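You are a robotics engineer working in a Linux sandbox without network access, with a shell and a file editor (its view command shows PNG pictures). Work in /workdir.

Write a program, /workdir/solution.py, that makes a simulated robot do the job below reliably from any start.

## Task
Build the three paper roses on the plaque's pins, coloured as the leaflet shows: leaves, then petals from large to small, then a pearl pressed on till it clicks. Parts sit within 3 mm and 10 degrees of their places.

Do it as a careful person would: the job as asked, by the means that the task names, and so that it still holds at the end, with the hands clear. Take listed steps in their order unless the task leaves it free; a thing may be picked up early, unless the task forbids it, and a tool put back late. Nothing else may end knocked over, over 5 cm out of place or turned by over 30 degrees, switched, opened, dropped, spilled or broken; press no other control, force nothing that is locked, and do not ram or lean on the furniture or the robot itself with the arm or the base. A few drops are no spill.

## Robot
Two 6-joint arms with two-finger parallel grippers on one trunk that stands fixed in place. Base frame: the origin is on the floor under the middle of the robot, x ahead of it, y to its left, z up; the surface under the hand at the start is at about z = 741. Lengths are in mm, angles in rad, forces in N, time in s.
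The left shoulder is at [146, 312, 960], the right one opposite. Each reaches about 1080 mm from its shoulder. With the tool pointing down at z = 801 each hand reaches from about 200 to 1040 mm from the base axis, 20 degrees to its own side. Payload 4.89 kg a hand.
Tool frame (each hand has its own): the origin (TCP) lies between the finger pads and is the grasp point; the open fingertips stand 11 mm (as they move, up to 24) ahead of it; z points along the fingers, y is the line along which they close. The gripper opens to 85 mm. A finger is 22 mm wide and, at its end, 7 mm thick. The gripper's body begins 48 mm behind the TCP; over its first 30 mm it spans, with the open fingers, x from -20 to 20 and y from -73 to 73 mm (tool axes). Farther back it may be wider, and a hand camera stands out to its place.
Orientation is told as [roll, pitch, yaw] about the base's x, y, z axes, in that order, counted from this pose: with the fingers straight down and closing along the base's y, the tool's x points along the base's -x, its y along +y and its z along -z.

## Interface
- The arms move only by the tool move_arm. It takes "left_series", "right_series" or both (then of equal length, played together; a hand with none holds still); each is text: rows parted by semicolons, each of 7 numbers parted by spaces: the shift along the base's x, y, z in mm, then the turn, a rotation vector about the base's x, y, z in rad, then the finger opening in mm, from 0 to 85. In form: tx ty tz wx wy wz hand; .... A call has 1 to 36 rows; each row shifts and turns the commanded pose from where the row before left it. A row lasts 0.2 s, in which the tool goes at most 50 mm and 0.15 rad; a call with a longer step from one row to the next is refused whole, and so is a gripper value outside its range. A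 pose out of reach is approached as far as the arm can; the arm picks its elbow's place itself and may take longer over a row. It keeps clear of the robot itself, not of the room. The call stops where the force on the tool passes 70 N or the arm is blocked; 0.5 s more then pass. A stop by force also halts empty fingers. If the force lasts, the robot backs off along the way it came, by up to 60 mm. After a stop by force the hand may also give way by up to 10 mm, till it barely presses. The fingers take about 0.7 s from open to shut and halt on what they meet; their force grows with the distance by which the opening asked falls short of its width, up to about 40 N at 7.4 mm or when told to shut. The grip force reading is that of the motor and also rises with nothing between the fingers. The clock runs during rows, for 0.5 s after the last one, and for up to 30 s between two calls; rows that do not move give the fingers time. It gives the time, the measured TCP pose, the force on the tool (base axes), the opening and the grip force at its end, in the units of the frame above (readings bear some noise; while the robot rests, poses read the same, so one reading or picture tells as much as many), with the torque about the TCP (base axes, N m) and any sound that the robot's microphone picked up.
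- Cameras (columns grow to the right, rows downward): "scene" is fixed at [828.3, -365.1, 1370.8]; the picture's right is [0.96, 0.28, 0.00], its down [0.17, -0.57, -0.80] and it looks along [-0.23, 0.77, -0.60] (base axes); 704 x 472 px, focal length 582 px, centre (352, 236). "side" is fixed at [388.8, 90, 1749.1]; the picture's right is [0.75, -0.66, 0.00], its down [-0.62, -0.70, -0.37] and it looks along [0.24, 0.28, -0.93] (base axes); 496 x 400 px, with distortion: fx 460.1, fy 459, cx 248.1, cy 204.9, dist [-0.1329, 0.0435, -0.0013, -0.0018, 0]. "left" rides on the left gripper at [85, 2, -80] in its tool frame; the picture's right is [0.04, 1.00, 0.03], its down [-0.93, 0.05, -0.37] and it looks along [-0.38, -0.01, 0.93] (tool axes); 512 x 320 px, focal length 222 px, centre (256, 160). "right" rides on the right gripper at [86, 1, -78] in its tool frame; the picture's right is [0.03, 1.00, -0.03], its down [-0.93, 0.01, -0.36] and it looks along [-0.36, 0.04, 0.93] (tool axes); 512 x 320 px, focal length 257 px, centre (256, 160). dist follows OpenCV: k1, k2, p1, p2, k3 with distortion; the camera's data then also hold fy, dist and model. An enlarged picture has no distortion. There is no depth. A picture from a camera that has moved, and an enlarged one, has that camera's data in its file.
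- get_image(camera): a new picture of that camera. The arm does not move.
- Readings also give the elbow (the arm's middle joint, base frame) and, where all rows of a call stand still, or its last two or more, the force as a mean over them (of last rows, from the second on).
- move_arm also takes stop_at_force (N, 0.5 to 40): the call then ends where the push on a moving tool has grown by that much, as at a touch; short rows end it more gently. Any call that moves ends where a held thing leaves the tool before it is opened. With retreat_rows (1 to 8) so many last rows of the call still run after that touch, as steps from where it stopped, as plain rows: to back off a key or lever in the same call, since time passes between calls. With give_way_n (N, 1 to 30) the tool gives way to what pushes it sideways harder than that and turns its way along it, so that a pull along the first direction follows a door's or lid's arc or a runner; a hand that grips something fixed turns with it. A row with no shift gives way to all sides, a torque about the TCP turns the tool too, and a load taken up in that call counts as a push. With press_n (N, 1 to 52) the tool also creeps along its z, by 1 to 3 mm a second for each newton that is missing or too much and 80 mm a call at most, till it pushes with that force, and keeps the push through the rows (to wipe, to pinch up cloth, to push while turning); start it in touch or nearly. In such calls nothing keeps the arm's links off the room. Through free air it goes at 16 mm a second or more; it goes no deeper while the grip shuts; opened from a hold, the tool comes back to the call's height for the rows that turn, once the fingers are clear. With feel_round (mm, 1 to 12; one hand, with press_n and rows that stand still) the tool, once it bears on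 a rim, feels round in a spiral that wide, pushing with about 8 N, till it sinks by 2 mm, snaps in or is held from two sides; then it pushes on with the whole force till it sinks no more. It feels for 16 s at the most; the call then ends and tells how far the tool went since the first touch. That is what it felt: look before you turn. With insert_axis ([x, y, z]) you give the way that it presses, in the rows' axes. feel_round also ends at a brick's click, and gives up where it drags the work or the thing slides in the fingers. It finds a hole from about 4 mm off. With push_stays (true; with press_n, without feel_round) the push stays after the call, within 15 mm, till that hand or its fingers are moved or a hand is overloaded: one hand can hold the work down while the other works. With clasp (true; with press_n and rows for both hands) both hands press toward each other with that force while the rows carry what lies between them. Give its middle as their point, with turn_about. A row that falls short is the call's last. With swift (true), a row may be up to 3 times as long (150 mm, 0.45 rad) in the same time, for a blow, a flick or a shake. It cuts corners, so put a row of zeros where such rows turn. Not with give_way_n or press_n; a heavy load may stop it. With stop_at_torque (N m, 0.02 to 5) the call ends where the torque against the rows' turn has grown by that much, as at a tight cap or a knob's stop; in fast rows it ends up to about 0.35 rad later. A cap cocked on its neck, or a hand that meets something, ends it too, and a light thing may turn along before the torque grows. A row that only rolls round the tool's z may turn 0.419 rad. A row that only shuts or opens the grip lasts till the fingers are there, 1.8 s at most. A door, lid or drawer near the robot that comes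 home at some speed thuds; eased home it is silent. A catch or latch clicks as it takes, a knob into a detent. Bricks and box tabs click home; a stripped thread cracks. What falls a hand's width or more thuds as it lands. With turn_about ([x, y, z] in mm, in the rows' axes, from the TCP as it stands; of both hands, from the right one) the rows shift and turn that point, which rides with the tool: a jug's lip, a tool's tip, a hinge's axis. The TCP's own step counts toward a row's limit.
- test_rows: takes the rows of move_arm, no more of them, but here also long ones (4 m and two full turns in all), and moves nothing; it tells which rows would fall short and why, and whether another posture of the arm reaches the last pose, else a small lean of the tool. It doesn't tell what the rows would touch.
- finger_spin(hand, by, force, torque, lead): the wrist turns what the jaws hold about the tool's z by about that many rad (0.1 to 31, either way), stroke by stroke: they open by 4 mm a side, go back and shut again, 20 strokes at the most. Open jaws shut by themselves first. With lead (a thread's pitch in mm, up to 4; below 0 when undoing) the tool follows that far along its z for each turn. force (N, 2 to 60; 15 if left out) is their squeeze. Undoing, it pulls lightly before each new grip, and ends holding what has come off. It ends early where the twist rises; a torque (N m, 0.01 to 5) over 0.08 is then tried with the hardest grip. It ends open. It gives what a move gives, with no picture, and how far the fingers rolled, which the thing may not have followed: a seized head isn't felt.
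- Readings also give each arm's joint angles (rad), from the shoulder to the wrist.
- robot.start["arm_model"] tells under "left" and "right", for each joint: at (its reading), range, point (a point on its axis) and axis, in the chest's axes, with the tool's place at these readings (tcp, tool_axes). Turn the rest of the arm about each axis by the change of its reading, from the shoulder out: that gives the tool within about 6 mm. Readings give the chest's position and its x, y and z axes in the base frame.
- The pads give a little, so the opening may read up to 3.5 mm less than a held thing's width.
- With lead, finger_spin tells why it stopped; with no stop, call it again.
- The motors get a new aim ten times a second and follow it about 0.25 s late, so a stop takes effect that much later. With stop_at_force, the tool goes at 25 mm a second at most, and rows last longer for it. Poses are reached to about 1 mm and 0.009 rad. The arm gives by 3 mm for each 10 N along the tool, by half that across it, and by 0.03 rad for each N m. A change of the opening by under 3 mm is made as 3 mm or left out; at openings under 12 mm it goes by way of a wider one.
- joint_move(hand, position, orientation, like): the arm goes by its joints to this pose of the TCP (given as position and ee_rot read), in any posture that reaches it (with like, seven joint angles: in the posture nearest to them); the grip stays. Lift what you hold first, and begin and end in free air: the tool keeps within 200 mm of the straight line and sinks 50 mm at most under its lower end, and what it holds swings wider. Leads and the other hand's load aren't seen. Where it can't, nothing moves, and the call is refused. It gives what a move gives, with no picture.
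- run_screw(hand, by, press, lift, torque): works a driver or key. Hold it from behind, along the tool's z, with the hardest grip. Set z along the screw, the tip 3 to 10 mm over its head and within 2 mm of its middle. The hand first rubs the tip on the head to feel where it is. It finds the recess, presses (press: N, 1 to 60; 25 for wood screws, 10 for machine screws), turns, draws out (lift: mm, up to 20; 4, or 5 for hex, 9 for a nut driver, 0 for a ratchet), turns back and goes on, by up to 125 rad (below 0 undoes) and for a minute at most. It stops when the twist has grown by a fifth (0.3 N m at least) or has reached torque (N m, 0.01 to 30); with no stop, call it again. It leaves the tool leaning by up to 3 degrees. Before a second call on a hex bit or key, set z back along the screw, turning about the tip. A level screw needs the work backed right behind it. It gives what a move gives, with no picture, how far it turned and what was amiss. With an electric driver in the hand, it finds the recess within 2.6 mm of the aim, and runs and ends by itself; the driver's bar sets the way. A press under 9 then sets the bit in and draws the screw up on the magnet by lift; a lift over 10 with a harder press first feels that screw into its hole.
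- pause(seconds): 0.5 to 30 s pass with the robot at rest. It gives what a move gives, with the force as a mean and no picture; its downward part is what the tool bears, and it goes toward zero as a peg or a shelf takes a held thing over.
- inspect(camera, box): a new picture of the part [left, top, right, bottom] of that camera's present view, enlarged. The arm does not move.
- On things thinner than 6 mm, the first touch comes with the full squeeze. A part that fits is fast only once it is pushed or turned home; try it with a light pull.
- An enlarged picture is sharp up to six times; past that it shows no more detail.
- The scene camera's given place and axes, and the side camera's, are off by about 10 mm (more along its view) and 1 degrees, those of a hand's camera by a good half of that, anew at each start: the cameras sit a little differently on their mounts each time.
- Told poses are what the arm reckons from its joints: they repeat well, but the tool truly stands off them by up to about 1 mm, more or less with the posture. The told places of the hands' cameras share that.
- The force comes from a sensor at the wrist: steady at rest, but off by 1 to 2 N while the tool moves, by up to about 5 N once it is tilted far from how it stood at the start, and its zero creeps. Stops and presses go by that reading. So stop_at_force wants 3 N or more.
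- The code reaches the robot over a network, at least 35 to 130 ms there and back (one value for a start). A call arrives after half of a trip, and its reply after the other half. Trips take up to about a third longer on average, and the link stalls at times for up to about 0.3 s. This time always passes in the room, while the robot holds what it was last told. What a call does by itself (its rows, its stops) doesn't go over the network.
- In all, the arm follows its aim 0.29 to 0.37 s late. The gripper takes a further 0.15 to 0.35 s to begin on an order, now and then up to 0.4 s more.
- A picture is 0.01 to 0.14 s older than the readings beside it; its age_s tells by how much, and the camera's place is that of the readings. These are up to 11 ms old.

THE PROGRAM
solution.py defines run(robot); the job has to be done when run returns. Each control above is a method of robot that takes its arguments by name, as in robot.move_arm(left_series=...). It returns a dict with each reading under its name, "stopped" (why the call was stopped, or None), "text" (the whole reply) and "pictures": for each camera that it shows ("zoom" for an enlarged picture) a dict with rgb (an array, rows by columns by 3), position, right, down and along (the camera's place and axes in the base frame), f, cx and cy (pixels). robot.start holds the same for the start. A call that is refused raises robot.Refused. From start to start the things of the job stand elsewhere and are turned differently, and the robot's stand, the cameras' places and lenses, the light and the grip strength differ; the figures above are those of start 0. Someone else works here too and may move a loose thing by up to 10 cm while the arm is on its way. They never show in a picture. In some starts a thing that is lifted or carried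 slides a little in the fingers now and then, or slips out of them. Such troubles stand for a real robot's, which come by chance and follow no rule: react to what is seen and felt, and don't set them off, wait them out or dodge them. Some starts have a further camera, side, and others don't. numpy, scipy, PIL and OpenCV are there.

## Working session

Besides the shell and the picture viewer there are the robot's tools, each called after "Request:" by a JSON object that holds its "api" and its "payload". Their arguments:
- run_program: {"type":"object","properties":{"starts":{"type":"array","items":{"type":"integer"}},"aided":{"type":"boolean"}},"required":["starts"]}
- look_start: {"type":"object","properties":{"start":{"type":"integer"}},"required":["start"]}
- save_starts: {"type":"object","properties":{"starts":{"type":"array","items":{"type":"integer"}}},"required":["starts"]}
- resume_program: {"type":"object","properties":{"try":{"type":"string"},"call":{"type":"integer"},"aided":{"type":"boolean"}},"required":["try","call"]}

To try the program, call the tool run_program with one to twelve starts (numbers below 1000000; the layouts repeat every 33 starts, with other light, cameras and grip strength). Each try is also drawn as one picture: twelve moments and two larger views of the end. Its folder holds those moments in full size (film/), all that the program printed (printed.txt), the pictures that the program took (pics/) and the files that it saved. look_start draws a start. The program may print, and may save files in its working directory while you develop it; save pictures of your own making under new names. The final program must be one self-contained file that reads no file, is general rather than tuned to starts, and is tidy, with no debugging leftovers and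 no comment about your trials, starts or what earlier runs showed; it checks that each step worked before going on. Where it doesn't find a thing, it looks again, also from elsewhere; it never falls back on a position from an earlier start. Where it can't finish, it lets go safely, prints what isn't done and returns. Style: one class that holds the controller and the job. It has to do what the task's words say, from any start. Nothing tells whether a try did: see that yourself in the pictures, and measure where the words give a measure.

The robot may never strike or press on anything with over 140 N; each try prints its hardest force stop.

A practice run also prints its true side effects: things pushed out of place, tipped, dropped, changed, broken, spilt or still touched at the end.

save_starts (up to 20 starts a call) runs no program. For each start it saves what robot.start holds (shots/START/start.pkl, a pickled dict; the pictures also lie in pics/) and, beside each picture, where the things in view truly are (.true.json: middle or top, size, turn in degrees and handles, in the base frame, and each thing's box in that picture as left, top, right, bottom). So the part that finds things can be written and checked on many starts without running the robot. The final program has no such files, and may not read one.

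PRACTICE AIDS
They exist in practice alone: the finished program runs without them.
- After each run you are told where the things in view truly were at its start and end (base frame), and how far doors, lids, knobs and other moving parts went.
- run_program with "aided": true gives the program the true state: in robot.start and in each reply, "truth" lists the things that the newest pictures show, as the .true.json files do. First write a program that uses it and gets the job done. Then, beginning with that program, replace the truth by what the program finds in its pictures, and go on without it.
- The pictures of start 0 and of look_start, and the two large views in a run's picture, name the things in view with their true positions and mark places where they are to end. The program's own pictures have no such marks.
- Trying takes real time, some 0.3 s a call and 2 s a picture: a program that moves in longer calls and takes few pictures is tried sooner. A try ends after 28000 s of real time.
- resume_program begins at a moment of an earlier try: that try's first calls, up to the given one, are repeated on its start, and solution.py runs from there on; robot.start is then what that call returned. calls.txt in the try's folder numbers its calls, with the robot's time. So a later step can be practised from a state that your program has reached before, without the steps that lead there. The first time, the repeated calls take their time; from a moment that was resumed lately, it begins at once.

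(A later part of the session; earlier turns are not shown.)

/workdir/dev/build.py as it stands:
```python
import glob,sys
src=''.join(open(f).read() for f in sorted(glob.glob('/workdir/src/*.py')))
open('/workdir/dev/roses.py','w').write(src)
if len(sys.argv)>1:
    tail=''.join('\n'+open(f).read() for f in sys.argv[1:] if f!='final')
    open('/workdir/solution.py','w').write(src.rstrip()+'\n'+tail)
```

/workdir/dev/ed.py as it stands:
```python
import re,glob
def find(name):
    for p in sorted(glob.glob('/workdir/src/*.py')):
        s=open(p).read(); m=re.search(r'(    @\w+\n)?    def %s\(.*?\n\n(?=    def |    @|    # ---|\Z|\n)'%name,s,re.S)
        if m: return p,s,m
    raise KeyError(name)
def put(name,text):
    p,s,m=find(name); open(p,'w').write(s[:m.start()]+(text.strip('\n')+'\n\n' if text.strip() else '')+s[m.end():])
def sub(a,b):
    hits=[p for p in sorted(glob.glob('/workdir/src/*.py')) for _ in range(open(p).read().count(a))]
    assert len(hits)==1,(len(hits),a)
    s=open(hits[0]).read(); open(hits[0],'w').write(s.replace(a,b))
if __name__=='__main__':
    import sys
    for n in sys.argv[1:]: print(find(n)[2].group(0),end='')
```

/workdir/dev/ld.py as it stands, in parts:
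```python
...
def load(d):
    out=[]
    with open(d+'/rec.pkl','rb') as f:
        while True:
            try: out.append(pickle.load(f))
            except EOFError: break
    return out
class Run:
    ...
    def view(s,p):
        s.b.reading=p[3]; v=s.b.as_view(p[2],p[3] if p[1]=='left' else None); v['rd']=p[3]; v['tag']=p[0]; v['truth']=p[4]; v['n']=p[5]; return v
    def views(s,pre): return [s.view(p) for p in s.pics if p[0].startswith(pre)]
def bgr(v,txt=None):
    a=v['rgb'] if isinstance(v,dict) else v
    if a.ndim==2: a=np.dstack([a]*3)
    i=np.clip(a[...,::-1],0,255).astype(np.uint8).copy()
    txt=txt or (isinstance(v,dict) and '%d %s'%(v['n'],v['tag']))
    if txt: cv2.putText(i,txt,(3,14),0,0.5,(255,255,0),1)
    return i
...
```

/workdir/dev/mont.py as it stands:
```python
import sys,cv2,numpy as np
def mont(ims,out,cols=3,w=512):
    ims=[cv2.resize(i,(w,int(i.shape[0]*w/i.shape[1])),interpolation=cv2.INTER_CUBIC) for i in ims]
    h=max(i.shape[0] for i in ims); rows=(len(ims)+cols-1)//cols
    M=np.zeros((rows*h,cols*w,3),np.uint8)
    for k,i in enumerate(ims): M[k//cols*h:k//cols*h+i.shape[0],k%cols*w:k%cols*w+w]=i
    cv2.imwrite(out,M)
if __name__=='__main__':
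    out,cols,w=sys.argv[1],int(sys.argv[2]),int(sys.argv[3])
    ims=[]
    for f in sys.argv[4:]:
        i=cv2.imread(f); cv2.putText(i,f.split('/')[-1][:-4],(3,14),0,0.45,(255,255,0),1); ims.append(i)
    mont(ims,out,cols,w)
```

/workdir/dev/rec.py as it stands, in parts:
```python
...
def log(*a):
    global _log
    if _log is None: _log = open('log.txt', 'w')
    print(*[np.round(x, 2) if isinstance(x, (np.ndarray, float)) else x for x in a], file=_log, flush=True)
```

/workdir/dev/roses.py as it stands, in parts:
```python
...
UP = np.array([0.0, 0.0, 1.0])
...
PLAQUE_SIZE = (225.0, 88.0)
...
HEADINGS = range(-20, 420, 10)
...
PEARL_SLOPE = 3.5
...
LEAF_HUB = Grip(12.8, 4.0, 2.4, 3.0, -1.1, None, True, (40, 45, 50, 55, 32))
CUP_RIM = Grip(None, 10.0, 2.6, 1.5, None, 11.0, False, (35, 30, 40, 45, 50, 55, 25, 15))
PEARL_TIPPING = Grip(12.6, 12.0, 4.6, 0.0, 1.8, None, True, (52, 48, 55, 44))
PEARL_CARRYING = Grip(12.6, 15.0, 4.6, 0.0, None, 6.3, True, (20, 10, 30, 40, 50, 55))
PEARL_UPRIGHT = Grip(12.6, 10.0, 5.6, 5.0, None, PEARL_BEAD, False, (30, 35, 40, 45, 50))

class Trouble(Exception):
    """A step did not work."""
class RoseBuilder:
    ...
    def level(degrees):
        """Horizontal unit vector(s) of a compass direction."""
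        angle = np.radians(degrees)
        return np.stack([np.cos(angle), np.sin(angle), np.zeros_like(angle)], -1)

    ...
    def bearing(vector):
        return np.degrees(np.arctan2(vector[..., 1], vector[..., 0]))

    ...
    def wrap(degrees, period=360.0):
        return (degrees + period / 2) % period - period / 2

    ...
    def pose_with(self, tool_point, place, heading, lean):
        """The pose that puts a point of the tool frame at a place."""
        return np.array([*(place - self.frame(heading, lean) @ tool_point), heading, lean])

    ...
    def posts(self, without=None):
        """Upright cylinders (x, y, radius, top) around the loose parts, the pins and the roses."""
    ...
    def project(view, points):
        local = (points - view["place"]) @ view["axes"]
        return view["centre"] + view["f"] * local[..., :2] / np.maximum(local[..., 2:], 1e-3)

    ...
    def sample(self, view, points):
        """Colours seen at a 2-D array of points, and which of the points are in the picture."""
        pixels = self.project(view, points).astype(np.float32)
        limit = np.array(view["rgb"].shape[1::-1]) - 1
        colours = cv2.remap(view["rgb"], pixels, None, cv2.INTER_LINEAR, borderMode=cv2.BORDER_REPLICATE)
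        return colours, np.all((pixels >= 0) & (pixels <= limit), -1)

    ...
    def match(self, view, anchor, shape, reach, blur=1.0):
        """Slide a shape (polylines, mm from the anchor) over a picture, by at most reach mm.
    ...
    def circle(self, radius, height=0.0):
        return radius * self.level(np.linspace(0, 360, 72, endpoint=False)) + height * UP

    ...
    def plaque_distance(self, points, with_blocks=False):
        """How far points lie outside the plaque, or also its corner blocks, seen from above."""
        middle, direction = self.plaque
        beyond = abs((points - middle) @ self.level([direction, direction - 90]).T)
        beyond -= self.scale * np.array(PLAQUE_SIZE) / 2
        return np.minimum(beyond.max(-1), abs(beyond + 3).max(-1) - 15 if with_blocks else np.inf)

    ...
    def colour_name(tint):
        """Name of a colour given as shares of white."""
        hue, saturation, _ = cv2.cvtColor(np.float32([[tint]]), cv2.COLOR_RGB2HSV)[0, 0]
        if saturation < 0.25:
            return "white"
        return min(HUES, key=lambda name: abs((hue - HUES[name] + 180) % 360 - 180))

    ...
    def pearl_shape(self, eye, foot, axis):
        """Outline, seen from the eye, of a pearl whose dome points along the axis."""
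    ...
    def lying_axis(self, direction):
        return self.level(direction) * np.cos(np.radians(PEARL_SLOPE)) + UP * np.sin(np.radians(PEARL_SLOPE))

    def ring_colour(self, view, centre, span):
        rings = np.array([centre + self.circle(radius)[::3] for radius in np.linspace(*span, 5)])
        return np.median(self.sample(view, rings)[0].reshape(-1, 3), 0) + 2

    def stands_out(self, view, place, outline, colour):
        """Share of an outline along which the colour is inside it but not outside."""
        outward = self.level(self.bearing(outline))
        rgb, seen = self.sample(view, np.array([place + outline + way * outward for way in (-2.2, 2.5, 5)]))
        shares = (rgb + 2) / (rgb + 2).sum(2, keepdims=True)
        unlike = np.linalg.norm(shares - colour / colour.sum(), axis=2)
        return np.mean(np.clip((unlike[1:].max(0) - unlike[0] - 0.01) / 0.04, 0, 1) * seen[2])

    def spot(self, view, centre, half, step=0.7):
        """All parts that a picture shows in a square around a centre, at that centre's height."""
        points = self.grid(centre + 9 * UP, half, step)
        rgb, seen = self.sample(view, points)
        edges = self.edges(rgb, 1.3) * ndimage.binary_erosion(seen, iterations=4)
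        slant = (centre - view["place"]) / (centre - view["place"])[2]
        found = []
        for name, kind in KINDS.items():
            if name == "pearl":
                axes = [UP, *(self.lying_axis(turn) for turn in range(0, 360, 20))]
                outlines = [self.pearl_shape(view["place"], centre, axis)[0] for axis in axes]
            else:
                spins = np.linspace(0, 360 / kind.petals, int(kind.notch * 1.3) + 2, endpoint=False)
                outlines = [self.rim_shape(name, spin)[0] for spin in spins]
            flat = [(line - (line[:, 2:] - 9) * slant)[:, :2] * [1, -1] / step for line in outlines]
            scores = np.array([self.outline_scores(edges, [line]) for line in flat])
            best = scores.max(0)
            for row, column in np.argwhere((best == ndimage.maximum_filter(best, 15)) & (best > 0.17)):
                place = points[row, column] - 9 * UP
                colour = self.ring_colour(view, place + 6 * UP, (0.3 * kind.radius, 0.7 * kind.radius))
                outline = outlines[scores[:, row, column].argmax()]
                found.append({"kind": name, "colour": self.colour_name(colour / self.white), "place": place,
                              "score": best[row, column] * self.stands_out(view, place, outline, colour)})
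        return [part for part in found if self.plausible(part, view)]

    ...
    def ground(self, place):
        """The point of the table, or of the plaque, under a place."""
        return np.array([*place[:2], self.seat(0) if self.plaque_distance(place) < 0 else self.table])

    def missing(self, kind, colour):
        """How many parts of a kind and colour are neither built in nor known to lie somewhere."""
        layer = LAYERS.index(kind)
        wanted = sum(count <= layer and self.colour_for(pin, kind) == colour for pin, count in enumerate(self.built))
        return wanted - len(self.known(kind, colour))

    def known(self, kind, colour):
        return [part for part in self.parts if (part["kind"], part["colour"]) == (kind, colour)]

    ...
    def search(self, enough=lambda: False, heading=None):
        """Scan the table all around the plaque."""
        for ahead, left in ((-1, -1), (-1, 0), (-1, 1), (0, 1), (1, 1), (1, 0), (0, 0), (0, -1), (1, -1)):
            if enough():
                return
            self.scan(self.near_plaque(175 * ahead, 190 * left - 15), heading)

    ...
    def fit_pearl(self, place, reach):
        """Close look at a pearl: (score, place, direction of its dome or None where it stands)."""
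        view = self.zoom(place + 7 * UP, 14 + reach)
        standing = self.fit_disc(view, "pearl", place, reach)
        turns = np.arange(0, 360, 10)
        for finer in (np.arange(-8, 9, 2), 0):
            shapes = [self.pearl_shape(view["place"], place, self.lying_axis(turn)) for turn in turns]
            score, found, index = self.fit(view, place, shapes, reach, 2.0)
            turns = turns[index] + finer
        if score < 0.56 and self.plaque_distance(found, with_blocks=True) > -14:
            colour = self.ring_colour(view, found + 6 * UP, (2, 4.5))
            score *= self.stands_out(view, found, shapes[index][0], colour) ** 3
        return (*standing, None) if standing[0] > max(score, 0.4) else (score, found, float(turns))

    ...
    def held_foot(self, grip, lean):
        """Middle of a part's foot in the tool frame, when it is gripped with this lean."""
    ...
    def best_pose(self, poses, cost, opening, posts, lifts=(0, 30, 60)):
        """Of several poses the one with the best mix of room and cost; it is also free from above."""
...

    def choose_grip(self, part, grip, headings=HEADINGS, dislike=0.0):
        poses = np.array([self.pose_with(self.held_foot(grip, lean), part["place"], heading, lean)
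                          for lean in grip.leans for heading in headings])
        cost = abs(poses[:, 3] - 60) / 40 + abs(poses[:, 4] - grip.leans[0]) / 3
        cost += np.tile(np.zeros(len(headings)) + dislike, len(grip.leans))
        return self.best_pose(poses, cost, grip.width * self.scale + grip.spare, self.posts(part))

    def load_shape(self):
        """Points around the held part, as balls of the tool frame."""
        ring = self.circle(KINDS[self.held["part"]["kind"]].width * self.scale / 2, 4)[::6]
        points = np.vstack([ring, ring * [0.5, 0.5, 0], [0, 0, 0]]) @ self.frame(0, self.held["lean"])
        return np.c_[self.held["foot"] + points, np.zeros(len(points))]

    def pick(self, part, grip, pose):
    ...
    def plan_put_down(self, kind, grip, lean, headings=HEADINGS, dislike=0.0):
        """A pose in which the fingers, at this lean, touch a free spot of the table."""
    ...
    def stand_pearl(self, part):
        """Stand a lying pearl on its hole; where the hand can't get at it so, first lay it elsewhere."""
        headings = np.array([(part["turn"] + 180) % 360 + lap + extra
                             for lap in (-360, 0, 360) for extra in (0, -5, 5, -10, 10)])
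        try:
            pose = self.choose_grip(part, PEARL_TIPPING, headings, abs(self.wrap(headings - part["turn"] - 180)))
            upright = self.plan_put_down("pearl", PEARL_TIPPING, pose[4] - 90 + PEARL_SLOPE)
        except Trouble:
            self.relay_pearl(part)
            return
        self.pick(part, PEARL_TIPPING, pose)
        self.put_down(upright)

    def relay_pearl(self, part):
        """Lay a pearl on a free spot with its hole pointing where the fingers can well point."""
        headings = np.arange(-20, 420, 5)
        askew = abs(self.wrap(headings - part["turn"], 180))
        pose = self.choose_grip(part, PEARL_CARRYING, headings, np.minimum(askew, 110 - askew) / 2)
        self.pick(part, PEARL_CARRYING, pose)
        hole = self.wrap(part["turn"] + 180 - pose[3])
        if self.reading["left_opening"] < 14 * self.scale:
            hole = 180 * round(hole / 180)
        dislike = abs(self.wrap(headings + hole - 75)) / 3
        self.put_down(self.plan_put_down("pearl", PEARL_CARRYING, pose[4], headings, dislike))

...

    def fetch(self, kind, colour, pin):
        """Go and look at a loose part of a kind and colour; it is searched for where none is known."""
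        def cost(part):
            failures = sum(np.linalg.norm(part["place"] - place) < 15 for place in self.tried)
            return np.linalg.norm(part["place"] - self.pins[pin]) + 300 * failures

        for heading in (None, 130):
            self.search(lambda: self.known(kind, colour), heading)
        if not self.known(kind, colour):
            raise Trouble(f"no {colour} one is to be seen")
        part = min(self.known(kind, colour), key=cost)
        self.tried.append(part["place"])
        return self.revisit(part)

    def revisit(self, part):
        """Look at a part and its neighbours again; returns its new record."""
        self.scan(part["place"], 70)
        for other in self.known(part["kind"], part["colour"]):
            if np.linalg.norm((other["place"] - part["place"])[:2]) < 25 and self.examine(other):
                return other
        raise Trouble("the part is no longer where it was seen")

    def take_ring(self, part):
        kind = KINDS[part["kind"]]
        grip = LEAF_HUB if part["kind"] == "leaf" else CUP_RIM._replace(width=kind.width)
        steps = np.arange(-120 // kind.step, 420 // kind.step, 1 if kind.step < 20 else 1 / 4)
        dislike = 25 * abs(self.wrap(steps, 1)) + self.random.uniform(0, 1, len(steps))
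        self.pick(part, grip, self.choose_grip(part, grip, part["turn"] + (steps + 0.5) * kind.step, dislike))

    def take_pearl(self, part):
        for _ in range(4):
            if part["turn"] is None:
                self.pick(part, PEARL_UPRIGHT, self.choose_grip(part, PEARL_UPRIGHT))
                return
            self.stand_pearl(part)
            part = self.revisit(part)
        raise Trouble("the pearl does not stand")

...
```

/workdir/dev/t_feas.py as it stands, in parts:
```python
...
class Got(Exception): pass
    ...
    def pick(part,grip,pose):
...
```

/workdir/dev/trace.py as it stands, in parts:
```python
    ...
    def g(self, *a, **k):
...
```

Request:
{"api": "run_program", "payload": {"starts": [21,23,25], "aided": true}}

```text
start 21: the program ran to its end; ended at 1528 s after 1067 calls; force stops 0; side effects: none; picture: runs/030_start21/film.png
truly, at the start (base frame, mm): leaf ring middle [731.0, 387.0, 744.0], turned 16.0 degrees; leaf ring middle [605.0, 330.0, 744.0], turned -89.0 degrees; leaf ring middle [901.0, 356.0, 744.0], turned 120.0 degrees; large petal cup middle [438.0, 99.0, 745.0], turned -66.0 degrees; large petal cup middle [703.0, 33.0, 745.0], turned -109.0 degrees; large petal cup middle [813.0, 53.0, 745.0], turned 175.0 degrees; medium petal cup middle [696.0, 442.0, 745.0], turned -27.0 degrees; medium petal cup middle [893.0, 67.0, 745.0], turned 157.0 degrees; medium petal cup middle [541.0, 209.0, 745.0], turned 109.0 degrees; small petal cup middle [818.0, 201.0, 746.0], turned 109.0 degrees; small petal cup middle [856.0, 281.0, 746.0], turned -51.0 degrees; small petal cup middle [568.0, 70.0, 746.0], turned 129.0 degrees; pearl stud middle [895.0, -14.0, 745.0], turned 134.0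 degrees; pearl stud middle [751.0, 95.0, 745.0], turned -27.0 degrees; pearl stud middle [504.0, 161.0, 745.0], turned 76.0 degrees; short shop wall middle [684.0, -103.0, 785.0], turned -88.0 degrees
truly, at the end (base frame, mm): leaf ring middle [712.0, 298.0, 755.0], turned 54.0 degrees; leaf ring middle [701.0, 225.0, 755.0], turned -99.0 degrees; leaf ring middle [690.0, 153.0, 755.0], turned 118.0 degrees; large petal cup middle [712.0, 299.0, 763.0], turned -99.0 degrees; large petal cup middle [701.0, 225.0, 763.0], turned -99.0 degrees; large petal cup middle [690.0, 152.0, 763.0], turned -160.0 degrees; medium petal cup middle [712.0, 299.0, 769.0], turned -25.0 degrees; medium petal cup middle [701.0, 225.0, 769.0], turned -171.0 degrees; medium petal cup middle [690.0, 152.0, 769.0], turned 47.0 degrees; small petal cup middle [713.0, 298.0, 775.0], turned 171.0 degrees; small petal cup middle [701.0, 225.0, 775.0], turned -92.0 degrees; small petal cup middle [690.0, 151.0, 776.0], turned -177.0 degrees; pearl stud middle [687.0, 143.0, 784.0], turned -11.0 degrees; pearl stud middle [712.0, 298.0, 784.0], turned 14.0 degrees; pearl stud middle [701.0, 225.0, 784.0], turned -170.0 degrees; door plaque middle [691.0, 227.0, 760.0], turned -99.0 degrees
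trouble: the part is not in the fingers
trouble: the pink rose's large part is not on its seat
trouble: the part is not in the fingers
trouble: the part is not in the fingers
trouble: the purple rose's medium part is not on its seat
trouble: the part is not in the fingers
trouble: the part is not in the fingers
trouble: the part is not in the fingers
trouble: the part is not in the fingers
trouble: the yellow rose's pearl part is not on its seat
trouble: the part is no longer where it was seen
trouble: the part is not in the fingers
trouble: the part is no longer where it was seen
trouble: the part is not in the fingers
trouble: the purple rose's pearl part is not on its seat
trouble: no white one is to be seen
trouble: no white one is to be seen
trouble: no room for the hand
trouble: no room for the hand
trouble: no room for the hand
trouble: no room for the hand
not done: the right rose lacks: pearl
spin [9, 0, 1, 0, 0, -1, 2, 0, 2, 0, 7, 12] tilt 134

start 23: the program ran to its end; ended at 965 s after 673 calls; force stops 0; side effects: none; picture: runs/030_start23/film.png
truly, at the start (base frame, mm): leaf ring middle [940.0, 214.0, 736.0], turned -65.0 degrees; leaf ring middle [564.0, 174.0, 736.0], turned -170.0 degrees; leaf ring middle [734.0, 61.0, 736.0], turned 153.0 degrees; large petal cup middle [686.0, 421.0, 738.0], turned -23.0 degrees; large petal cup middle [965.0, 407.0, 738.0], turned -50.0 degrees; large petal cup middle [866.0, 139.0, 738.0], turned 111.0 degrees; medium petal cup middle [929.0, 135.0, 738.0], turned -158.0 degrees; medium petal cup middle [839.0, 436.0, 738.0], turned -62.0 degrees; medium petal cup middle [875.0, 363.0, 738.0], turned 1.0 degrees; small petal cup middle [635.0, 307.0, 738.0], turned -25.0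 degrees; small petal cup middle [551.0, 296.0, 738.0], turned -102.0 degrees; small petal cup middle [837.0, 264.0, 738.0], turned -17.0 degrees; pearl stud middle [879.0, -38.0, 738.0], turned -70.0 degrees; pearl stud middle [621.0, 68.0, 738.0], turned 167.0 degrees; pearl stud middle [753.0, -3.0, 738.0], turned -177.0 degrees; street lamp middle [659.0, -169.0, 782.0], turned -113.0 degrees
truly, at the end (base frame, mm): leaf ring middle [746.0, 316.0, 748.0], turned -95.0 degrees; leaf ring middle [729.0, 175.0, 748.0], turned -168.0 degrees; leaf ring middle [738.0, 245.0, 748.0], turned -169.0 degrees; large petal cup middle [746.0, 317.0, 755.0], turned -30.0 degrees; large petal cup middle [737.0, 245.0, 755.0], turned -37.0 degrees; large petal cup middle [729.0, 175.0, 755.0], turned 144.0 degrees; medium petal cup middle [763.0, 281.0, 751.0], turned -122.0 degrees; medium petal cup middle [738.0, 246.0, 760.0], turned -97.0 degrees; medium petal cup middle [729.0, 175.0, 760.0], turned -26.0 degrees; small petal cup middle [635.0, 307.0, 738.0], turned -25.0 degrees; small petal cup middle [738.0, 246.0, 766.0], turned -100.0 degrees; small petal cup middle [729.0, 174.0, 766.0], turned 0.0 degrees; pearl stud middle [729.0, 174.0, 775.0], turned 62.0 degrees; pearl stud middle [738.0, 245.0, 775.0], turned 90.0 degrees; pearl stud middle [670.0, 196.0, 738.0], turned -20.0 degrees; door plaque middle [728.0, 246.0, 752.0], turned -97.0 degrees
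trouble: the part is not in the fingers
trouble: the part is not in the fingers
trouble: the yellow rose's large part is not on its seat
trouble: the part is not in the fingers
trouble: the part is not in the fingers
trouble: the pink rose's medium part is not on its seat
trouble: no room for the hand
trouble: no room for the hand
trouble: no room for the hand
trouble: no room for the hand
trouble: the part is not in the fingers
trouble: the part is not in the fingers
trouble: the part is not in the fingers
trouble: no room for the hand
trouble: the part is not in the fingers
trouble: no room for the hand
trouble: no room for the hand
trouble: no room for the hand
not done: the left rose lacks: medium, small, pearl
spin [2, 1, 0, 7, 0, 1, -25, 0, -1, -18, -3, 7] tilt 87

start 25: the program ran to its end; ended at 1231 s after 874 calls; force stops 0; side effects: none; picture: runs/030_start25/film.png
truly, at the start (base frame, mm): leaf ring middle [768.0, 527.0, 751.0], turned 173.0 degrees; leaf ring middle [504.0, 583.0, 751.0], turned -81.0 degrees; leaf ring middle [862.0, 238.0, 751.0], turned 21.0 degrees; large petal cup middle [542.0, 360.0, 753.0], turned -71.0 degrees; large petal cup middle [895.0, 533.0, 753.0], turned 141.0 degrees; large petal cup middle [833.0, 657.0, 753.0], turned -174.0 degrees; medium petal cup middle [798.0, 312.0, 753.0], turned -120.0 degrees; medium petal cup middle [555.0, 427.0, 753.0], turned 23.0 degrees; medium petal cup middle [877.0, 438.0, 753.0], turned 57.0 degrees; small petal cup middle [604.0, 95.0, 753.0], turned -107.0 degrees; small petal cup middle [765.0, 472.0, 753.0], turned 17.0 degrees; small petal cup middle [567.0, 274.0, 753.0], turned -100.0 degrees; pearl stud middle [607.0, 375.0, 753.0],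 turned -54.0 degrees; pearl stud middle [815.0, 390.0, 753.0], turned 2.0 degrees; pearl stud middle [743.0, 202.0, 753.0], turned -165.0 degrees; street lamp middle [735.0, 87.0, 792.0], turned -134.0 degrees
truly, at the end (base frame, mm): leaf ring middle [685.0, 499.0, 763.0], turned -161.0 degrees; leaf ring middle [697.0, 350.0, 763.0], turned -80.0 degrees; leaf ring middle [691.0, 425.0, 763.0], turned 65.0 degrees; large petal cup middle [685.0, 499.0, 771.0], turned -91.0 degrees; large petal cup middle [691.0, 424.0, 771.0], turned 160.0 degrees; large petal cup middle [697.0, 349.0, 771.0], turned -144.0 degrees; medium petal cup middle [685.0, 498.0, 777.0], turned -86.0 degrees; medium petal cup middle [691.0, 424.0, 777.0], turned 60.0 degrees; medium petal cup middle [697.0, 350.0, 777.0], turned 59.0 degrees; small petal cup middle [685.0, 499.0, 783.0], turned -80.0 degrees; small petal cup middle [691.0, 424.0, 783.0], turned 2.0 degrees; small petal cup middle [697.0, 350.0, 783.0], turned -81.0 degrees; pearl stud middle [660.0, 466.0, 768.0], turned 84.0 degrees; pearl stud middle [525.0, 399.0, 753.0], turned 87.0 degrees; pearl stud middle [743.0, 202.0, 753.0], turned -165.0 degrees; door plaque middle [681.0, 423.0, 768.0], turned -85.0 degrees
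trouble: the part is not in the fingers
trouble: the yellow rose's leaf part is not on its seat
trouble: the part is not in the fingers
trouble: the part is not in the fingers
trouble: the yellow rose's leaf part is not on its seat
trouble: the part is not in the fingers
trouble: the pink rose's large part is not on its seat
trouble: the part is not in the fingers
trouble: the purple rose's large part is not on its seat
trouble: the part is not in the fingers
trouble: the purple rose's large part is not on its seat
trouble: the part is not in the fingers
trouble: the purple rose's small part is not on its seat
trouble: the part is not in the fingers
trouble: the pink rose's pearl part is not on its seat
trouble: the part is not in the fingers
trouble: the part is no longer where it was seen
trouble: the part is no longer where it was seen
trouble: the part is no longer where it was seen
trouble: the part is no longer where it was seen
trouble: the part is no longer where it was seen
trouble: the part is no longer where it was seen
trouble: the part is no longer where it was seen
trouble: the part is no longer where it was seen
trouble: the part is no longer where it was seen
trouble: the part is no longer where it was seen
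trouble: the part is no longer where it was seen
trouble: the part is no longer where it was seen
trouble: the part is no longer where it was seen
trouble: the part is no longer where it was seen
trouble: the part is no longer where it was seen
trouble: the part is no longer where it was seen
trouble: the part is no longer where it was seen
trouble: the part is no longer where it was seen
trouble: the part is no longer where it was seen
trouble: the part is no longer where it was seen
trouble: the part is no longer where it was seen
trouble: the part is no longer where it was seen
not done: the left rose lacks: pearl
not done: the middle rose lacks: pearl
not done: the right rose lacks: pearl
spin [-4, 5, 6, -6, 5, 1, -1, 1, 0, 5, -3, 4] tilt 88
```

```bash
cd /workdir && grep -h DROP runs/030*/log.txt; tail -12 runs/030_start25/log.txt | cut -c1-170; python3 - <<'E'
import sys; sys.path.insert(0,'/workdir/dev')
from ld import *
ims=[]
for s in (21,23,25):
    R=Run('/workdir/runs/030_start%d'%s); ims.append(bgr(R.view(R.pics[-1])))
    ims.append(bgr(R.views('examine')[-1]))
mont(ims[::2]+ims[1::2],'/tmp/m.png',3,460)
E
```

```text
191 DROP large from pin 119 h 41 now pin 119 plaque 65 h 6 tilt 0
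242 DROP large from pin 120 h 14 now pin 117 plaque 72 h 6 tilt 0
355 DROP medium from pin 140 h 33 now pin 140 plaque 83 h 6 tilt 0
456 DROP small from pin 1 h 46 now pin 0 plaque -35 h 36 tilt 0
461 DROP small from pin 1 h 48 now pin 0 plaque -35 h 36 tilt 0
465 DROP small from pin 1 h 48 now pin 0 plaque -35 h 36 tilt 0
492 DROP pearl from pin 94 h 32 now pin 73 plaque 18 h 6 tilt 87
515 DROP pearl from pin 151 h 7 now pin 157 plaque 100 h 6 tilt 89
540 DROP pearl from pin 193 h 31 now pin 192 plaque 137 h 6 tilt 87
638 DROP pearl from pin 110 h 37 now pin 109 plaque 51 h 6 tilt 88
670 DROP pearl from pin 184 h 19 now pin 187 plaque 130 h 9 tilt 0
674 DROP pearl from pin 184 h 17 now pin 187 plaque 130 h 9 tilt 0
721 DROP pearl from pin 140 h 27 now pin 183 plaque 128 h 6 tilt 87
795 DROP pearl from pin 178 h 30 now pin 146 plaque 89 h 9 tilt 155
159 DROP leaf from pin 165 h 6 now pin 165 plaque 111 h 4 tilt 0
226 DROP large from pin 237 h 30 now pin 247 plaque 182 h 6 tilt 0
272 DROP large from pin 142 h 6 now pin 140 plaque 105 h 6 tilt 0
315 DROP medium from pin 33 h 53 now pin 39 plaque -14 h 19 tilt 23
371 DROP medium from pin 1 h 45 now pin 1 plaque -34 h 28 tilt 0
526 DROP pearl from pin 178 h 22 now pin 184 plaque 123 h 6 tilt 89
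552 DROP pearl from pin 85 h 25 now pin 90 plaque 43 h 6 tilt 87
573 DROP pearl from pin 90 h 25 now pin 62 plaque 9 h 6 tilt 87
620 DROP pearl from pin 1 h 50 now pin 0 plaque -34 h 44 tilt 0
113 DROP leaf from pin 0 h 30 now pin 1 plaque -37 h 16 tilt 0
138 DROP leaf from pin 84 h 44 now pin 86 plaque 28 h 4 tilt 0
168 DROP leaf from pin 85 h 30 now pin 86 plaque 28 h 4 tilt 0
189 DROP leaf from pin 31 h 54 now pin 30 plaque -8 h 16 tilt 0
224 DROP leaf from pin 1 h 46 now pin 2 plaque -37 h 16 tilt 0
251 DROP leaf from pin 1 h 47 now pin 1 plaque -36 h 16 tilt 0
274 DROP large from pin 39 h 54 now pin 41 plaque -21 h 19 tilt 16
345 DROP large from pin 164 h 34 now pin 166 plaque 101 h 6 tilt 0
370 DROP large from pin 89 h 37 now pin 89 plaque 53 h 7 tilt 13
449 DROP medium from pin 1 h 46 now pin 1 plaque -36 h 30 tilt 0
521 DROP small from pin 85 h 0 now pin 84 plaque 42 h 6 tilt 0
551 DROP small from pin 52 h 49 now pin 53 plaque -8 h 18 tilt 0
627 DROP pearl from pin 33 h 52 now pin 41 plaque -27 h 21 tilt 0
862 examine {pearl white [657.5 311.5 747.3] } -> False TRUE leaf  [39.5 38.5 9.7] yaw -80.0 tilt 0 | 21 26 32
862 scan [505.6 340.2 1007.8] -> None 1
===== 862 2 pearl
865 examine {pearl white [525.9 399.7 747.3] } -> False TRUE pearl [-0.9 -0.7 -0.3] yaw 87.0 tilt 87 | 28 49 50
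866 examine {pearl white [525.9 399.0 747.3] } -> False TRUE pearl [-0.9 0.0 -0.3] yaw 87.0 tilt 87 | 28 49 50
867 examine {pearl white [656.8 311.5 747.3] } -> False TRUE leaf  [40.2 38.5 9.7] yaw -80.0 tilt 0 | 23 30 31
867 scan [525.9 399.0 747.3] 70 -> None 0
867 add_layer TROUBLE the part is no longer where it was seen
868 set_fingers 85 -> 85.20 85.2 0.1N
871 examine {pearl white [657.2 311.5 747.3] } -> False TRUE leaf  [39.8 38.5 9.7] yaw -80.0 tilt 0 | 20 26 29
871 scan [506.0 340.2 1008.1] -> None 1
872 set_fingers 85 -> 85.20 85.2 0.1N
```

View /tmp/m.png

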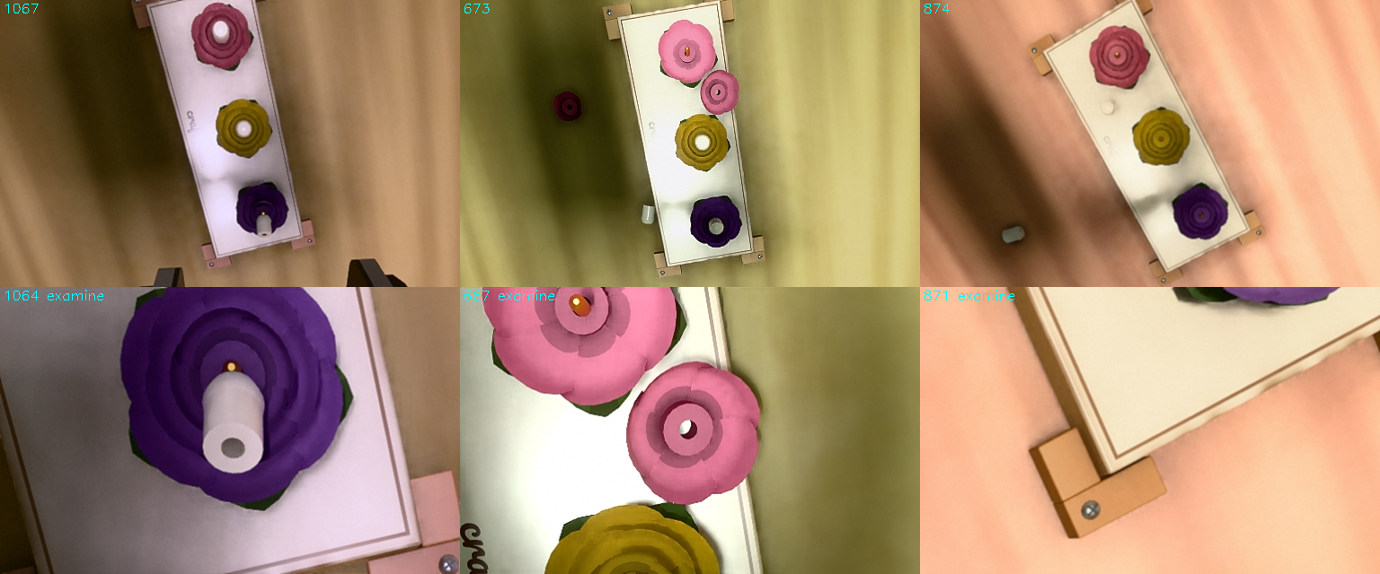

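```bash
cd /workdir && python3 dev/build.py; grep -E "examine \{pearl|^\{pearl" runs/030_start25/log.txt | head -32 | cut -c1-140; cat > /tmp/t6.py <<'E'
import sys; sys.path.insert(0,'/workdir/dev')
from ld import *
R=Run('/workdir/runs/030_start25'); b=R.b; b.__dict__.update(pickle.load(open(R.d+'/state.pkl','rb')))
v=R.view([p for p in R.pics if p[5]==865][0]); b.zoom=lambda *a:v
r=b.fit_pearl(np.array([525.9,399.7,747.3]),10); print(r)
place=r[1]; o=b.pearl_shape(v['place'],place,b.lying_axis(r[2]))[0]; col=b.ring_colour(v,place+6*UP,(2,4.5)); print(col,b.stands_out(v,place,o,col), b.ring_colour(v,place+6*UP,(14,18)))
im=cv2.resize(bgr(v),None,fx=2,fy=2)
for p in b.project(v,place+o): cv2.circle(im,tuple((2*p+1).astype(int)),1,(0,255,0))
cv2.imwrite('/tmp/m.png',im[150:500,300:750])
E
python3 /tmp/t6.py
```

```text
70 examine {pearl white [656.8 310.7 747.3] } -> False TRUE pearl [-49.8 64.3 -0.3] yaw -54.0 tilt 88 | 19 27 29
73 examine {pearl white [639.4 528.1 747.3] } -> False TRUE leaf  [128.6 -1.1 -2.3] yaw 173.0 tilt 0 | 12 26 36
76 examine {pearl white [708.1 533.8 747.3] } -> False TRUE leaf  [59.9 -6.8 -2.3] yaw 173.0 tilt 0 | 19 30 35
77 examine {pearl white [634.6 524.0 747.3] } -> False TRUE mediu [-79.6 -97.0 -0.3] yaw 23.0 tilt 0 | 26 32 39
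87 examine {pearl white [655.6 310.8 747.3] } -> False TRUE pearl [-48.6 64.2 -0.3] yaw -54.0 tilt 88 | 30 35 38
{pearl white [607.2 374.9 747.3] } 0.53
{pearl white [815.2 389.7 747.3] } 0.62
{pearl white [741.7 200.7 747.3] } 0.44
381 examine {pearl white [743.9 201.0 747.3] 14.00} -> True TRUE pearl [-0.9 1.0 -0.3] yaw -165.0 tilt 88 | 32 48 56
588 examine {pearl white [607.8 374.7 747.3] 126.00} -> True TRUE pearl [-0.8 0.3 -0.3] yaw -54.0 tilt 88 | 26 45 55
590 examine {pearl white [607.5 374.8 747.3] 128.00} -> True TRUE pearl [-0.5 0.2 -0.3] yaw -54.0 tilt 88 | 27 48 51
611 examine {pearl white [533.8 339.6 747.3] None} -> True TRUE pearl [-0.8 0.4 2.7] yaw 70.0 tilt 0 | 89 25 25
612 examine {pearl white [533.9 339.7 747.3] None} -> True TRUE pearl [-0.9 0.3 2.7] yaw 70.0 tilt 0 | 89 24 24
614 examine {pearl white [533.5 338.8 747.3] None} -> True TRUE pearl [-0.5 1.2 2.7] yaw 70.0 tilt 0 | 89 28 28
632 examine {pearl white [708.3 535.6 747.3] } -> False TRUE leaf  [-23.3 -36.6 9.7] yaw -161.0 tilt 0 | 30 32 34
642 examine {pearl white [730.4 320.7 747.3] } -> False TRUE leaf  [-33.4 29.3 9.7] yaw -80.0 tilt 0 | 12 4 2 1 0 5 6 4 14 14 13 0 9 5 5 4 1
643 examine {pearl white [638.7 530.7 747.3] } -> False TRUE leaf  [46.3 -31.7 9.7] yaw -161.0 tilt 0 | 32 30 35
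644 examine {pearl white [656.9 310.9 747.3] } -> False TRUE leaf  [40.1 39.1 9.7] yaw -80.0 tilt 0 | 31 31 35
647 examine {pearl white [706.9 536.3 747.3] } -> False TRUE leaf  [-21.9 -37.3 9.7] yaw -161.0 tilt 0 | 22 35 35
648 examine {pearl white [725.1 317.2 747.3] } -> False TRUE leaf  [-28.1 32.8 9.7] yaw -80.0 tilt 0 | 22 31 32
649 examine {pearl white [815.7 390.5 747.3] 182.00} -> True TRUE pearl [-0.7 -0.5 -0.3] yaw 2.0 tilt 88 | 29 46 47
652 examine {pearl white [815.0 389.7 747.3] 184.00} -> True TRUE pearl [0.0 0.3 -0.3] yaw 2.0 tilt 88 | 27 53 62
669 examine {pearl white [656.1 311.1 747.3] } -> False TRUE leaf  [40.9 38.9 9.7] yaw -80.0 tilt 0 | 21 31 32
670 examine {pearl white [730.3 321.6 747.3] } -> False TRUE leaf  [-33.3 28.4 9.7] yaw -80.0 tilt 0 | 31 36 37
673 examine {pearl white [525.9 399.3 747.3] } -> False TRUE pearl [-0.9 -0.3 -0.3] yaw 87.0 tilt 87 | 27 52 53
674 examine {pearl white [525.9 398.6 747.3] } -> False TRUE pearl [-0.9 0.4 -0.3] yaw 87.0 tilt 87 | 27 53 53
675 examine {pearl white [656.8 311.8 747.3] } -> False TRUE leaf  [40.2 38.2 9.7] yaw -80.0 tilt 0 | 22 29 31
679 examine {pearl white [657.0 311.8 747.3] } -> False TRUE leaf  [40.0 38.2 9.7] yaw -80.0 tilt 0 | 17 26 29
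682 examine {pearl white [743.7 201.5 747.3] 12.00} -> True TRUE pearl [-0.7 0.5 -0.3] yaw -165.0 tilt 88 | 28 46 48
684 examine {pearl white [743.7 201.5 747.3] 12.00} -> False TRUE pearl [-0.7 0.5 -0.3] yaw -165.0 tilt 88 | 26 36 46
689 examine {pearl white [743.7 201.5 747.3] 12.00} -> False TRUE pearl [-0.7 0.5 -0.3] yaw -165.0 tilt 88 | 26 43 46
690 examine {pearl white [743.5 200.6 747.3] } -> False TRUE pearl [-0.5 1.4 -0.3] yaw -165.0 tilt 88 | 26 44 46
(np.float32(0.2561735), array([526.55, 400.13, 747.3 ]), 352.0)
[218.3  201.39 171.64] 0.79660374 [211.15 159.49 129.04]
```

View /tmp/m.png

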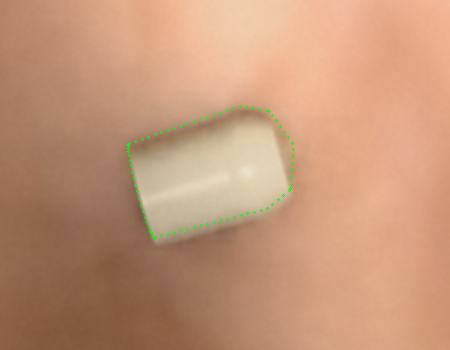

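```bash
cd /workdir && cat > /tmp/t6.py <<'E'
import sys; sys.path.insert(0,'/workdir/dev')
from ld import *
import re
from multiprocessing import Pool
def one(f):
    R=None; D=[]
    for l in open(f):
        m=re.match(r'(\d+) examine \{(pearl) (\w+) \[(.*?)\] (.*?)\} -> (\w+) TRUE (\w+) +\[(.*?)\] yaw \S+ tilt (\d+) \| (.*)',l)
        if not m: continue
        e=np.array(m[8].split(),float); real=m[2].startswith(m[7]) and np.hypot(*e[:2])<10; s=[int(x) for x in m[10].split()][-3:]
        if not 33<s[2]<60 or s[0]>s[2] or len(D)>30: continue
        if R is None: R=Run(f[:-8]); R.b.__dict__.update(pickle.load(open(R.d+'/state.pkl','rb'))); b=R.b
        v=R.view([p for p in R.pics if p[5]==int(m[1])][0]); place=b.ground(np.array(m[4].split(),float))
        b.zoom=lambda *a:v
        if m[5] in('','None'): _,place,turn=b.fit_pearl(place,10)
        else: turn=float(m[5])
        if turn is None: continue
        o=b.pearl_shape(v['place'],place,b.lying_axis(turn))[0]
        col=b.ring_colour(v,place+6*UP,(1,3.5)); outward=b.level(b.bearing(o))
        rgb,_=b.sample(v,np.array([place+o+w*outward for w in (3,6,10)])); sh=(rgb+2)/(rgb+2).sum(2,keepdims=True); un=np.linalg.norm(sh-col/col.sum(),axis=2)
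        w=(rgb[...,0]-rgb[...,2])/(rgb[...,0]+rgb[...,2]+20)-(col[0]-col[2])/(col[0]+col[2]+20)
        D.append([real,s[2]/100,*np.percentile(un,10,axis=1),*np.percentile(w,10,axis=1),b.plaque_distance(place),int(f.split('start')[1][:-8]),int(m[1])])
    return D
with Pool(2) as p: D=np.array(sum(p.map(one,sorted(glob.glob('/workdir/runs/02[6-9]*/log.txt')+glob.glob('/workdir/runs/030*/log.txt'))),[]))
np.set_printoptions(precision=3)
Rl=D[(D[:,0]==1)]; print(len(Rl)); print('real min',np.sort(Rl[Rl[:,8]>25],0)[:4]); print(Rl[Rl[:,8]<=25]); Fa=D[D[:,0]==0]; print('false max',np.sort(Fa,0)[-4:])
E
OMP_NUM_THREADS=1 python3 /tmp/t6.py
```

```text
57
real min [[  1.      0.41    0.034   0.034   0.036   0.067   0.068   0.071  26.908   9.     65.   ]
 [  1.      0.41    0.034   0.036   0.036   0.069   0.072   0.072  32.263  12.    375.   ]
 [  1.      0.42    0.037   0.036   0.037   0.074   0.073   0.073  32.554  14.    381.   ]
 [  1.      0.42    0.05    0.042   0.041   0.088   0.079   0.075  58.092  14.    382.   ]]
[[  1.      0.56    0.012   0.011   0.009  -0.022  -0.024  -0.018   8.002  23.    580.   ]
 [  1.      0.57    0.013   0.011   0.013   0.014  -0.014  -0.028   8.386  23.    631.   ]
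 [  1.      0.45    0.021   0.007   0.007   0.034  -0.002  -0.007   7.714  23.    656.   ]]
false max [[  0.      0.49    0.033   0.048   0.091   0.013   0.026   0.098 257.073  53.    879.   ]
 [  0.      0.51    0.042   0.048   0.105   0.022   0.037   0.099 320.626  53.    880.   ]
 [  0.      0.51    0.047   0.08    0.112   0.057   0.063   0.107 322.016  53.    881.   ]
 [  0.      0.52    0.06    0.082   0.129   0.089   0.117   0.206 324.166  53.    885.   ]]
```

```bash
cd /workdir && cat > /tmp/e.py <<'E'
import sys; sys.path.insert(0,'/workdir/dev')
from ed import *
sub('''        if score < 0.56 and self.plaque_distance(found, with_blocks=True) > -14:
            colour = self.ring_colour(view, found + 6 * UP, (2, 4.5))
            score *= self.stands_out(view, found, shapes[index][0], colour) ** 3
''','''        if score < 0.56 and self.sheet_corner(view, found):
            score = 0
''')
sub('''    def spot(self''','''    def by_plaque(self, place):
        """Whether a place is on the plaque or close to a long side, where a pearl hardly shows."""
        middle, direction = self.plaque
        along = abs((place - middle) @ self.level(direction))
        return self.plaque_distance(place) < 12 and along < self.scale * PLAQUE_SIZE[0] / 2 - 20

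    def sheet_corner(self, view, place):
        """Whether a white patch goes on to one side, as a corner of the plaque or the leaflet does."""
        warmth = self.warmth(view, np.array([place + self.circle(radius, 6) for radius in (2.5, 13.5)]))[0]
        return not self.by_plaque(place) and np.mean(abs(warmth[1] - np.median(warmth[0])) < 0.04) > 0.12

    def spot(self''')
sub('''                found.append({"kind": name, "colour": self.colour_name(colour / self.white), "place": place,
                              "score": best[row, column] * self.stands_out(view, place, outline, colour)})
''','''                share = self.stands_out(view, place, outline, colour)
                if name == "pearl" and self.by_plaque(place):
                    share = 0.7
                found.append({"kind": name, "colour": self.colour_name(colour / self.white),
                              "place": place, "score": best[row, column] * share})
''')
put('choose_grip','''
    def choose_grip(self, part, grip, headings=HEADINGS, dislike=0.0):
        """(grip, pose) to take a part with; in a tight place the fingers open less."""
        poses = np.array([self.pose_with(self.held_foot(grip, lean), part["place"], heading, lean)
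                          for lean in grip.leans for heading in headings])
        cost = abs(poses[:, 3] - 60) / 40 + abs(poses[:, 4] - grip.leans[0]) / 3
        cost += np.tile(np.zeros(len(headings)) + dislike, len(grip.leans))
        for spare in np.arange(grip.spare, 3.9, -3):
            with suppress(Trouble):
                pose = self.best_pose(poses, cost, grip.width * self.scale + spare, self.posts(part))
                return grip._replace(spare=spare), pose
        raise Trouble("no room to grip the part")
''')
sub('''            pose = self.choose_grip(part, PEARL_TIPPING, headings, abs(self.wrap(headings - part["turn"] - 180)))
            upright = self.plan_put_down("pearl", PEARL_TIPPING, pose[4] - 90 + PEARL_SLOPE)
''','''            grip, pose = self.choose_grip(part, PEARL_TIPPING, headings, askew)
            upright = self.plan_put_down("pearl", grip, pose[4] - 90 + PEARL_SLOPE)
''')
sub('''for extra in (0, -5, 5, -10, 10)])
''','''for extra in (0, -5, 5, -10, 10)])
        askew = abs(self.wrap(headings - part["turn"] - 180))
''')
sub("self.pick(part, PEARL_TIPPING, pose)","self.pick(part, grip, pose)")
sub("pose = self.choose_grip(part, PEARL_CARRYING,","grip, pose = self.choose_grip(part, PEARL_CARRYING,")
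sub("self.pick(part, PEARL_CARRYING, pose)","self.pick(part, grip, pose)")
sub('''self.plan_put_down("pearl", PEARL_CARRYING, pose[4]''','''self.plan_put_down("pearl", grip, pose[4]''')
sub("self.pick(part, grip, self.choose_grip(","self.pick(part, *self.choose_grip(")
sub("self.pick(part, PEARL_UPRIGHT, self.choose_grip(","self.pick(part, *self.choose_grip(")
sub("(35, 30, 40, 45, 50, 55, 25, 15))","(35, 30, 40, 45, 50, 55, 25, 15, 5))")
sub("(20, 10, 30, 40, 50, 55))","(20, 10, 30, 40, 50, 55, 60, 65))")
sub("(30, 35, 40, 45, 50))","(30, 35, 40, 45, 50, 20, 10))")
put('fetch','''
    def fetch(self, kind, colour, pin):
        """Go and look at a loose part of a kind and colour; it is searched for where none is known."""
        def failures(part):
            return sum(np.linalg.norm(part["place"] - place) < 15 for place in self.tried)

        def candidates():
            return [part for part in self.known(kind, colour) if failures(part) < 2]

        for heading in (None, self.random.uniform(90, 200)):
            self.search(lambda: candidates() or self.missing(kind, colour) < 1, heading)
        if not self.known(kind, colour):
            raise Trouble(f"no {colour} {kind} part is to be seen")
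        part = min(self.known(kind, colour),
                   key=lambda part: np.linalg.norm(part["place"] - self.pins[pin]) + 300 * failures(part))
        self.tried.append(part["place"])
        return self.revisit(part)
''')
E
python3 /tmp/e.py; python3 dev/build.py; OMP_NUM_THREADS=1 python3 dev/t_feas.py '02[78]*' 8 | grep -v tmax; cat > /tmp/t7.py <<'E'
import sys; sys.path.insert(0,'/workdir/dev')
from ld import *
for s in (21,23,25):
    R=Run('/workdir/runs/030_start%d'%s); b=R.b; b.__dict__.update(pickle.load(open(sorted(glob.glob(R.d+'/state???.pkl'))[-1],'rb')))
    v=R.view(R.pics[-1]); c=np.r_[b.plaque[0][:2],b.table]
    print(s,b.built,[(p['kind'],p['place'][:2].round().tolist(),round(float(p['score']),2)) for p in b.spot(v,c,190) if p['kind']=='pearl' or p['score']>0.2])
    if s==23:
        b.pick=lambda p,g,pose:print('pick',g.spare,pose) or 1/0
        for p in b.parts:
            p.setdefault('turn',80.)
            try: (b.take_pearl if p['kind']=='pearl' else b.take_ring)(p)
            except Exception as e: print(p,e)
E
python3 /tmp/t7.py
```

```text
   FIRST pearl [1059.  335.] no room to grip the part [149, -10, 85, 792, 458, 580] pl236
   moved pearl [1117.  380.] no room to grip the part [94, 16, 35, 847, 527, 633] pl287
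   moved small [969. 702.] no room to grip the part [14, 131, 160, 928, 541, 707] pl163
   moved small [953. 476.] no room to grip the part [134, 43, 74, 807, 431, 589] pl224
   moved leaf [1089.  276.] no room to grip the part [78, 58, 71, 862, 524, 665] pl247
   moved pearl [ 945. -215.] no room to grip the part [588, 27, 104, 352, 78, 174] pl213
   moved pearl [ 938. -224.] no room to grip the part [599, 38, 108, 342, 67, 165] pl209
   moved pearl [1094.  295.] no room to grip the part [104, 16, 66, 837, 478, 616] pl252
   moved pearl [1095.  344.] no room to grip the part [56, 64, 75, 885, 517, 663] pl244
   moved leaf [ 889. -183.] no room to grip the part [612, 63, 170, 329, 45, 148] pl184
   FIRST pearl [858. 394.] no room to grip the part [195, 201, 326, 743, 404, 571] pl-6
   moved small [1103.  397.] no room to grip the part [78, 46, 46, 861, 533, 645] pl270
   moved small [1113.  441.] no room to grip the part [33, 91, 44, 906, 576, 690] pl272
   moved small [1102.  394.] no room to grip the part [81, 43, 47, 858, 530, 642] pl269
21 [5, 5, 4] []
23 [2, 5, 5] [('medium', [766.0, 282.0], 0.46), ('small', [634.0, 308.0], 0.7), ('small', [761.0, 284.0], 0.21), ('pearl', [767.0, 255.0], 0.27), ('pearl', [671.0, 196.0], 0.4), ('pearl', [680.0, 151.0], 0.24), ('pearl', [751.0, 146.0], 0.27)]
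{'kind': 'medium', 'colour': 'pink', 'place': array([759.4 , 280.8 , 732.46]), 'score': np.float32(0.47215864), 'turn': 80.0} no room to grip the part
pick 10.0 [629.79 301.94 759.48  53.    35.  ]
{'kind': 'small', 'colour': 'pink', 'place': array([634.5 , 308.2 , 732.46]), 'score': np.float32(0.6197609), 'turn': 80.0} division by zero
{'kind': 'pearl', 'colour': 'white', 'place': array([670.48, 196.3 , 732.46]), 'score': np.float32(0.39407074), 'turn': 244.0} no room to grip the part
25 [4, 4, 4] [('pearl', [524.0, 399.0], 0.5), ('pearl', [531.0, 399.0], 0.42)]
```

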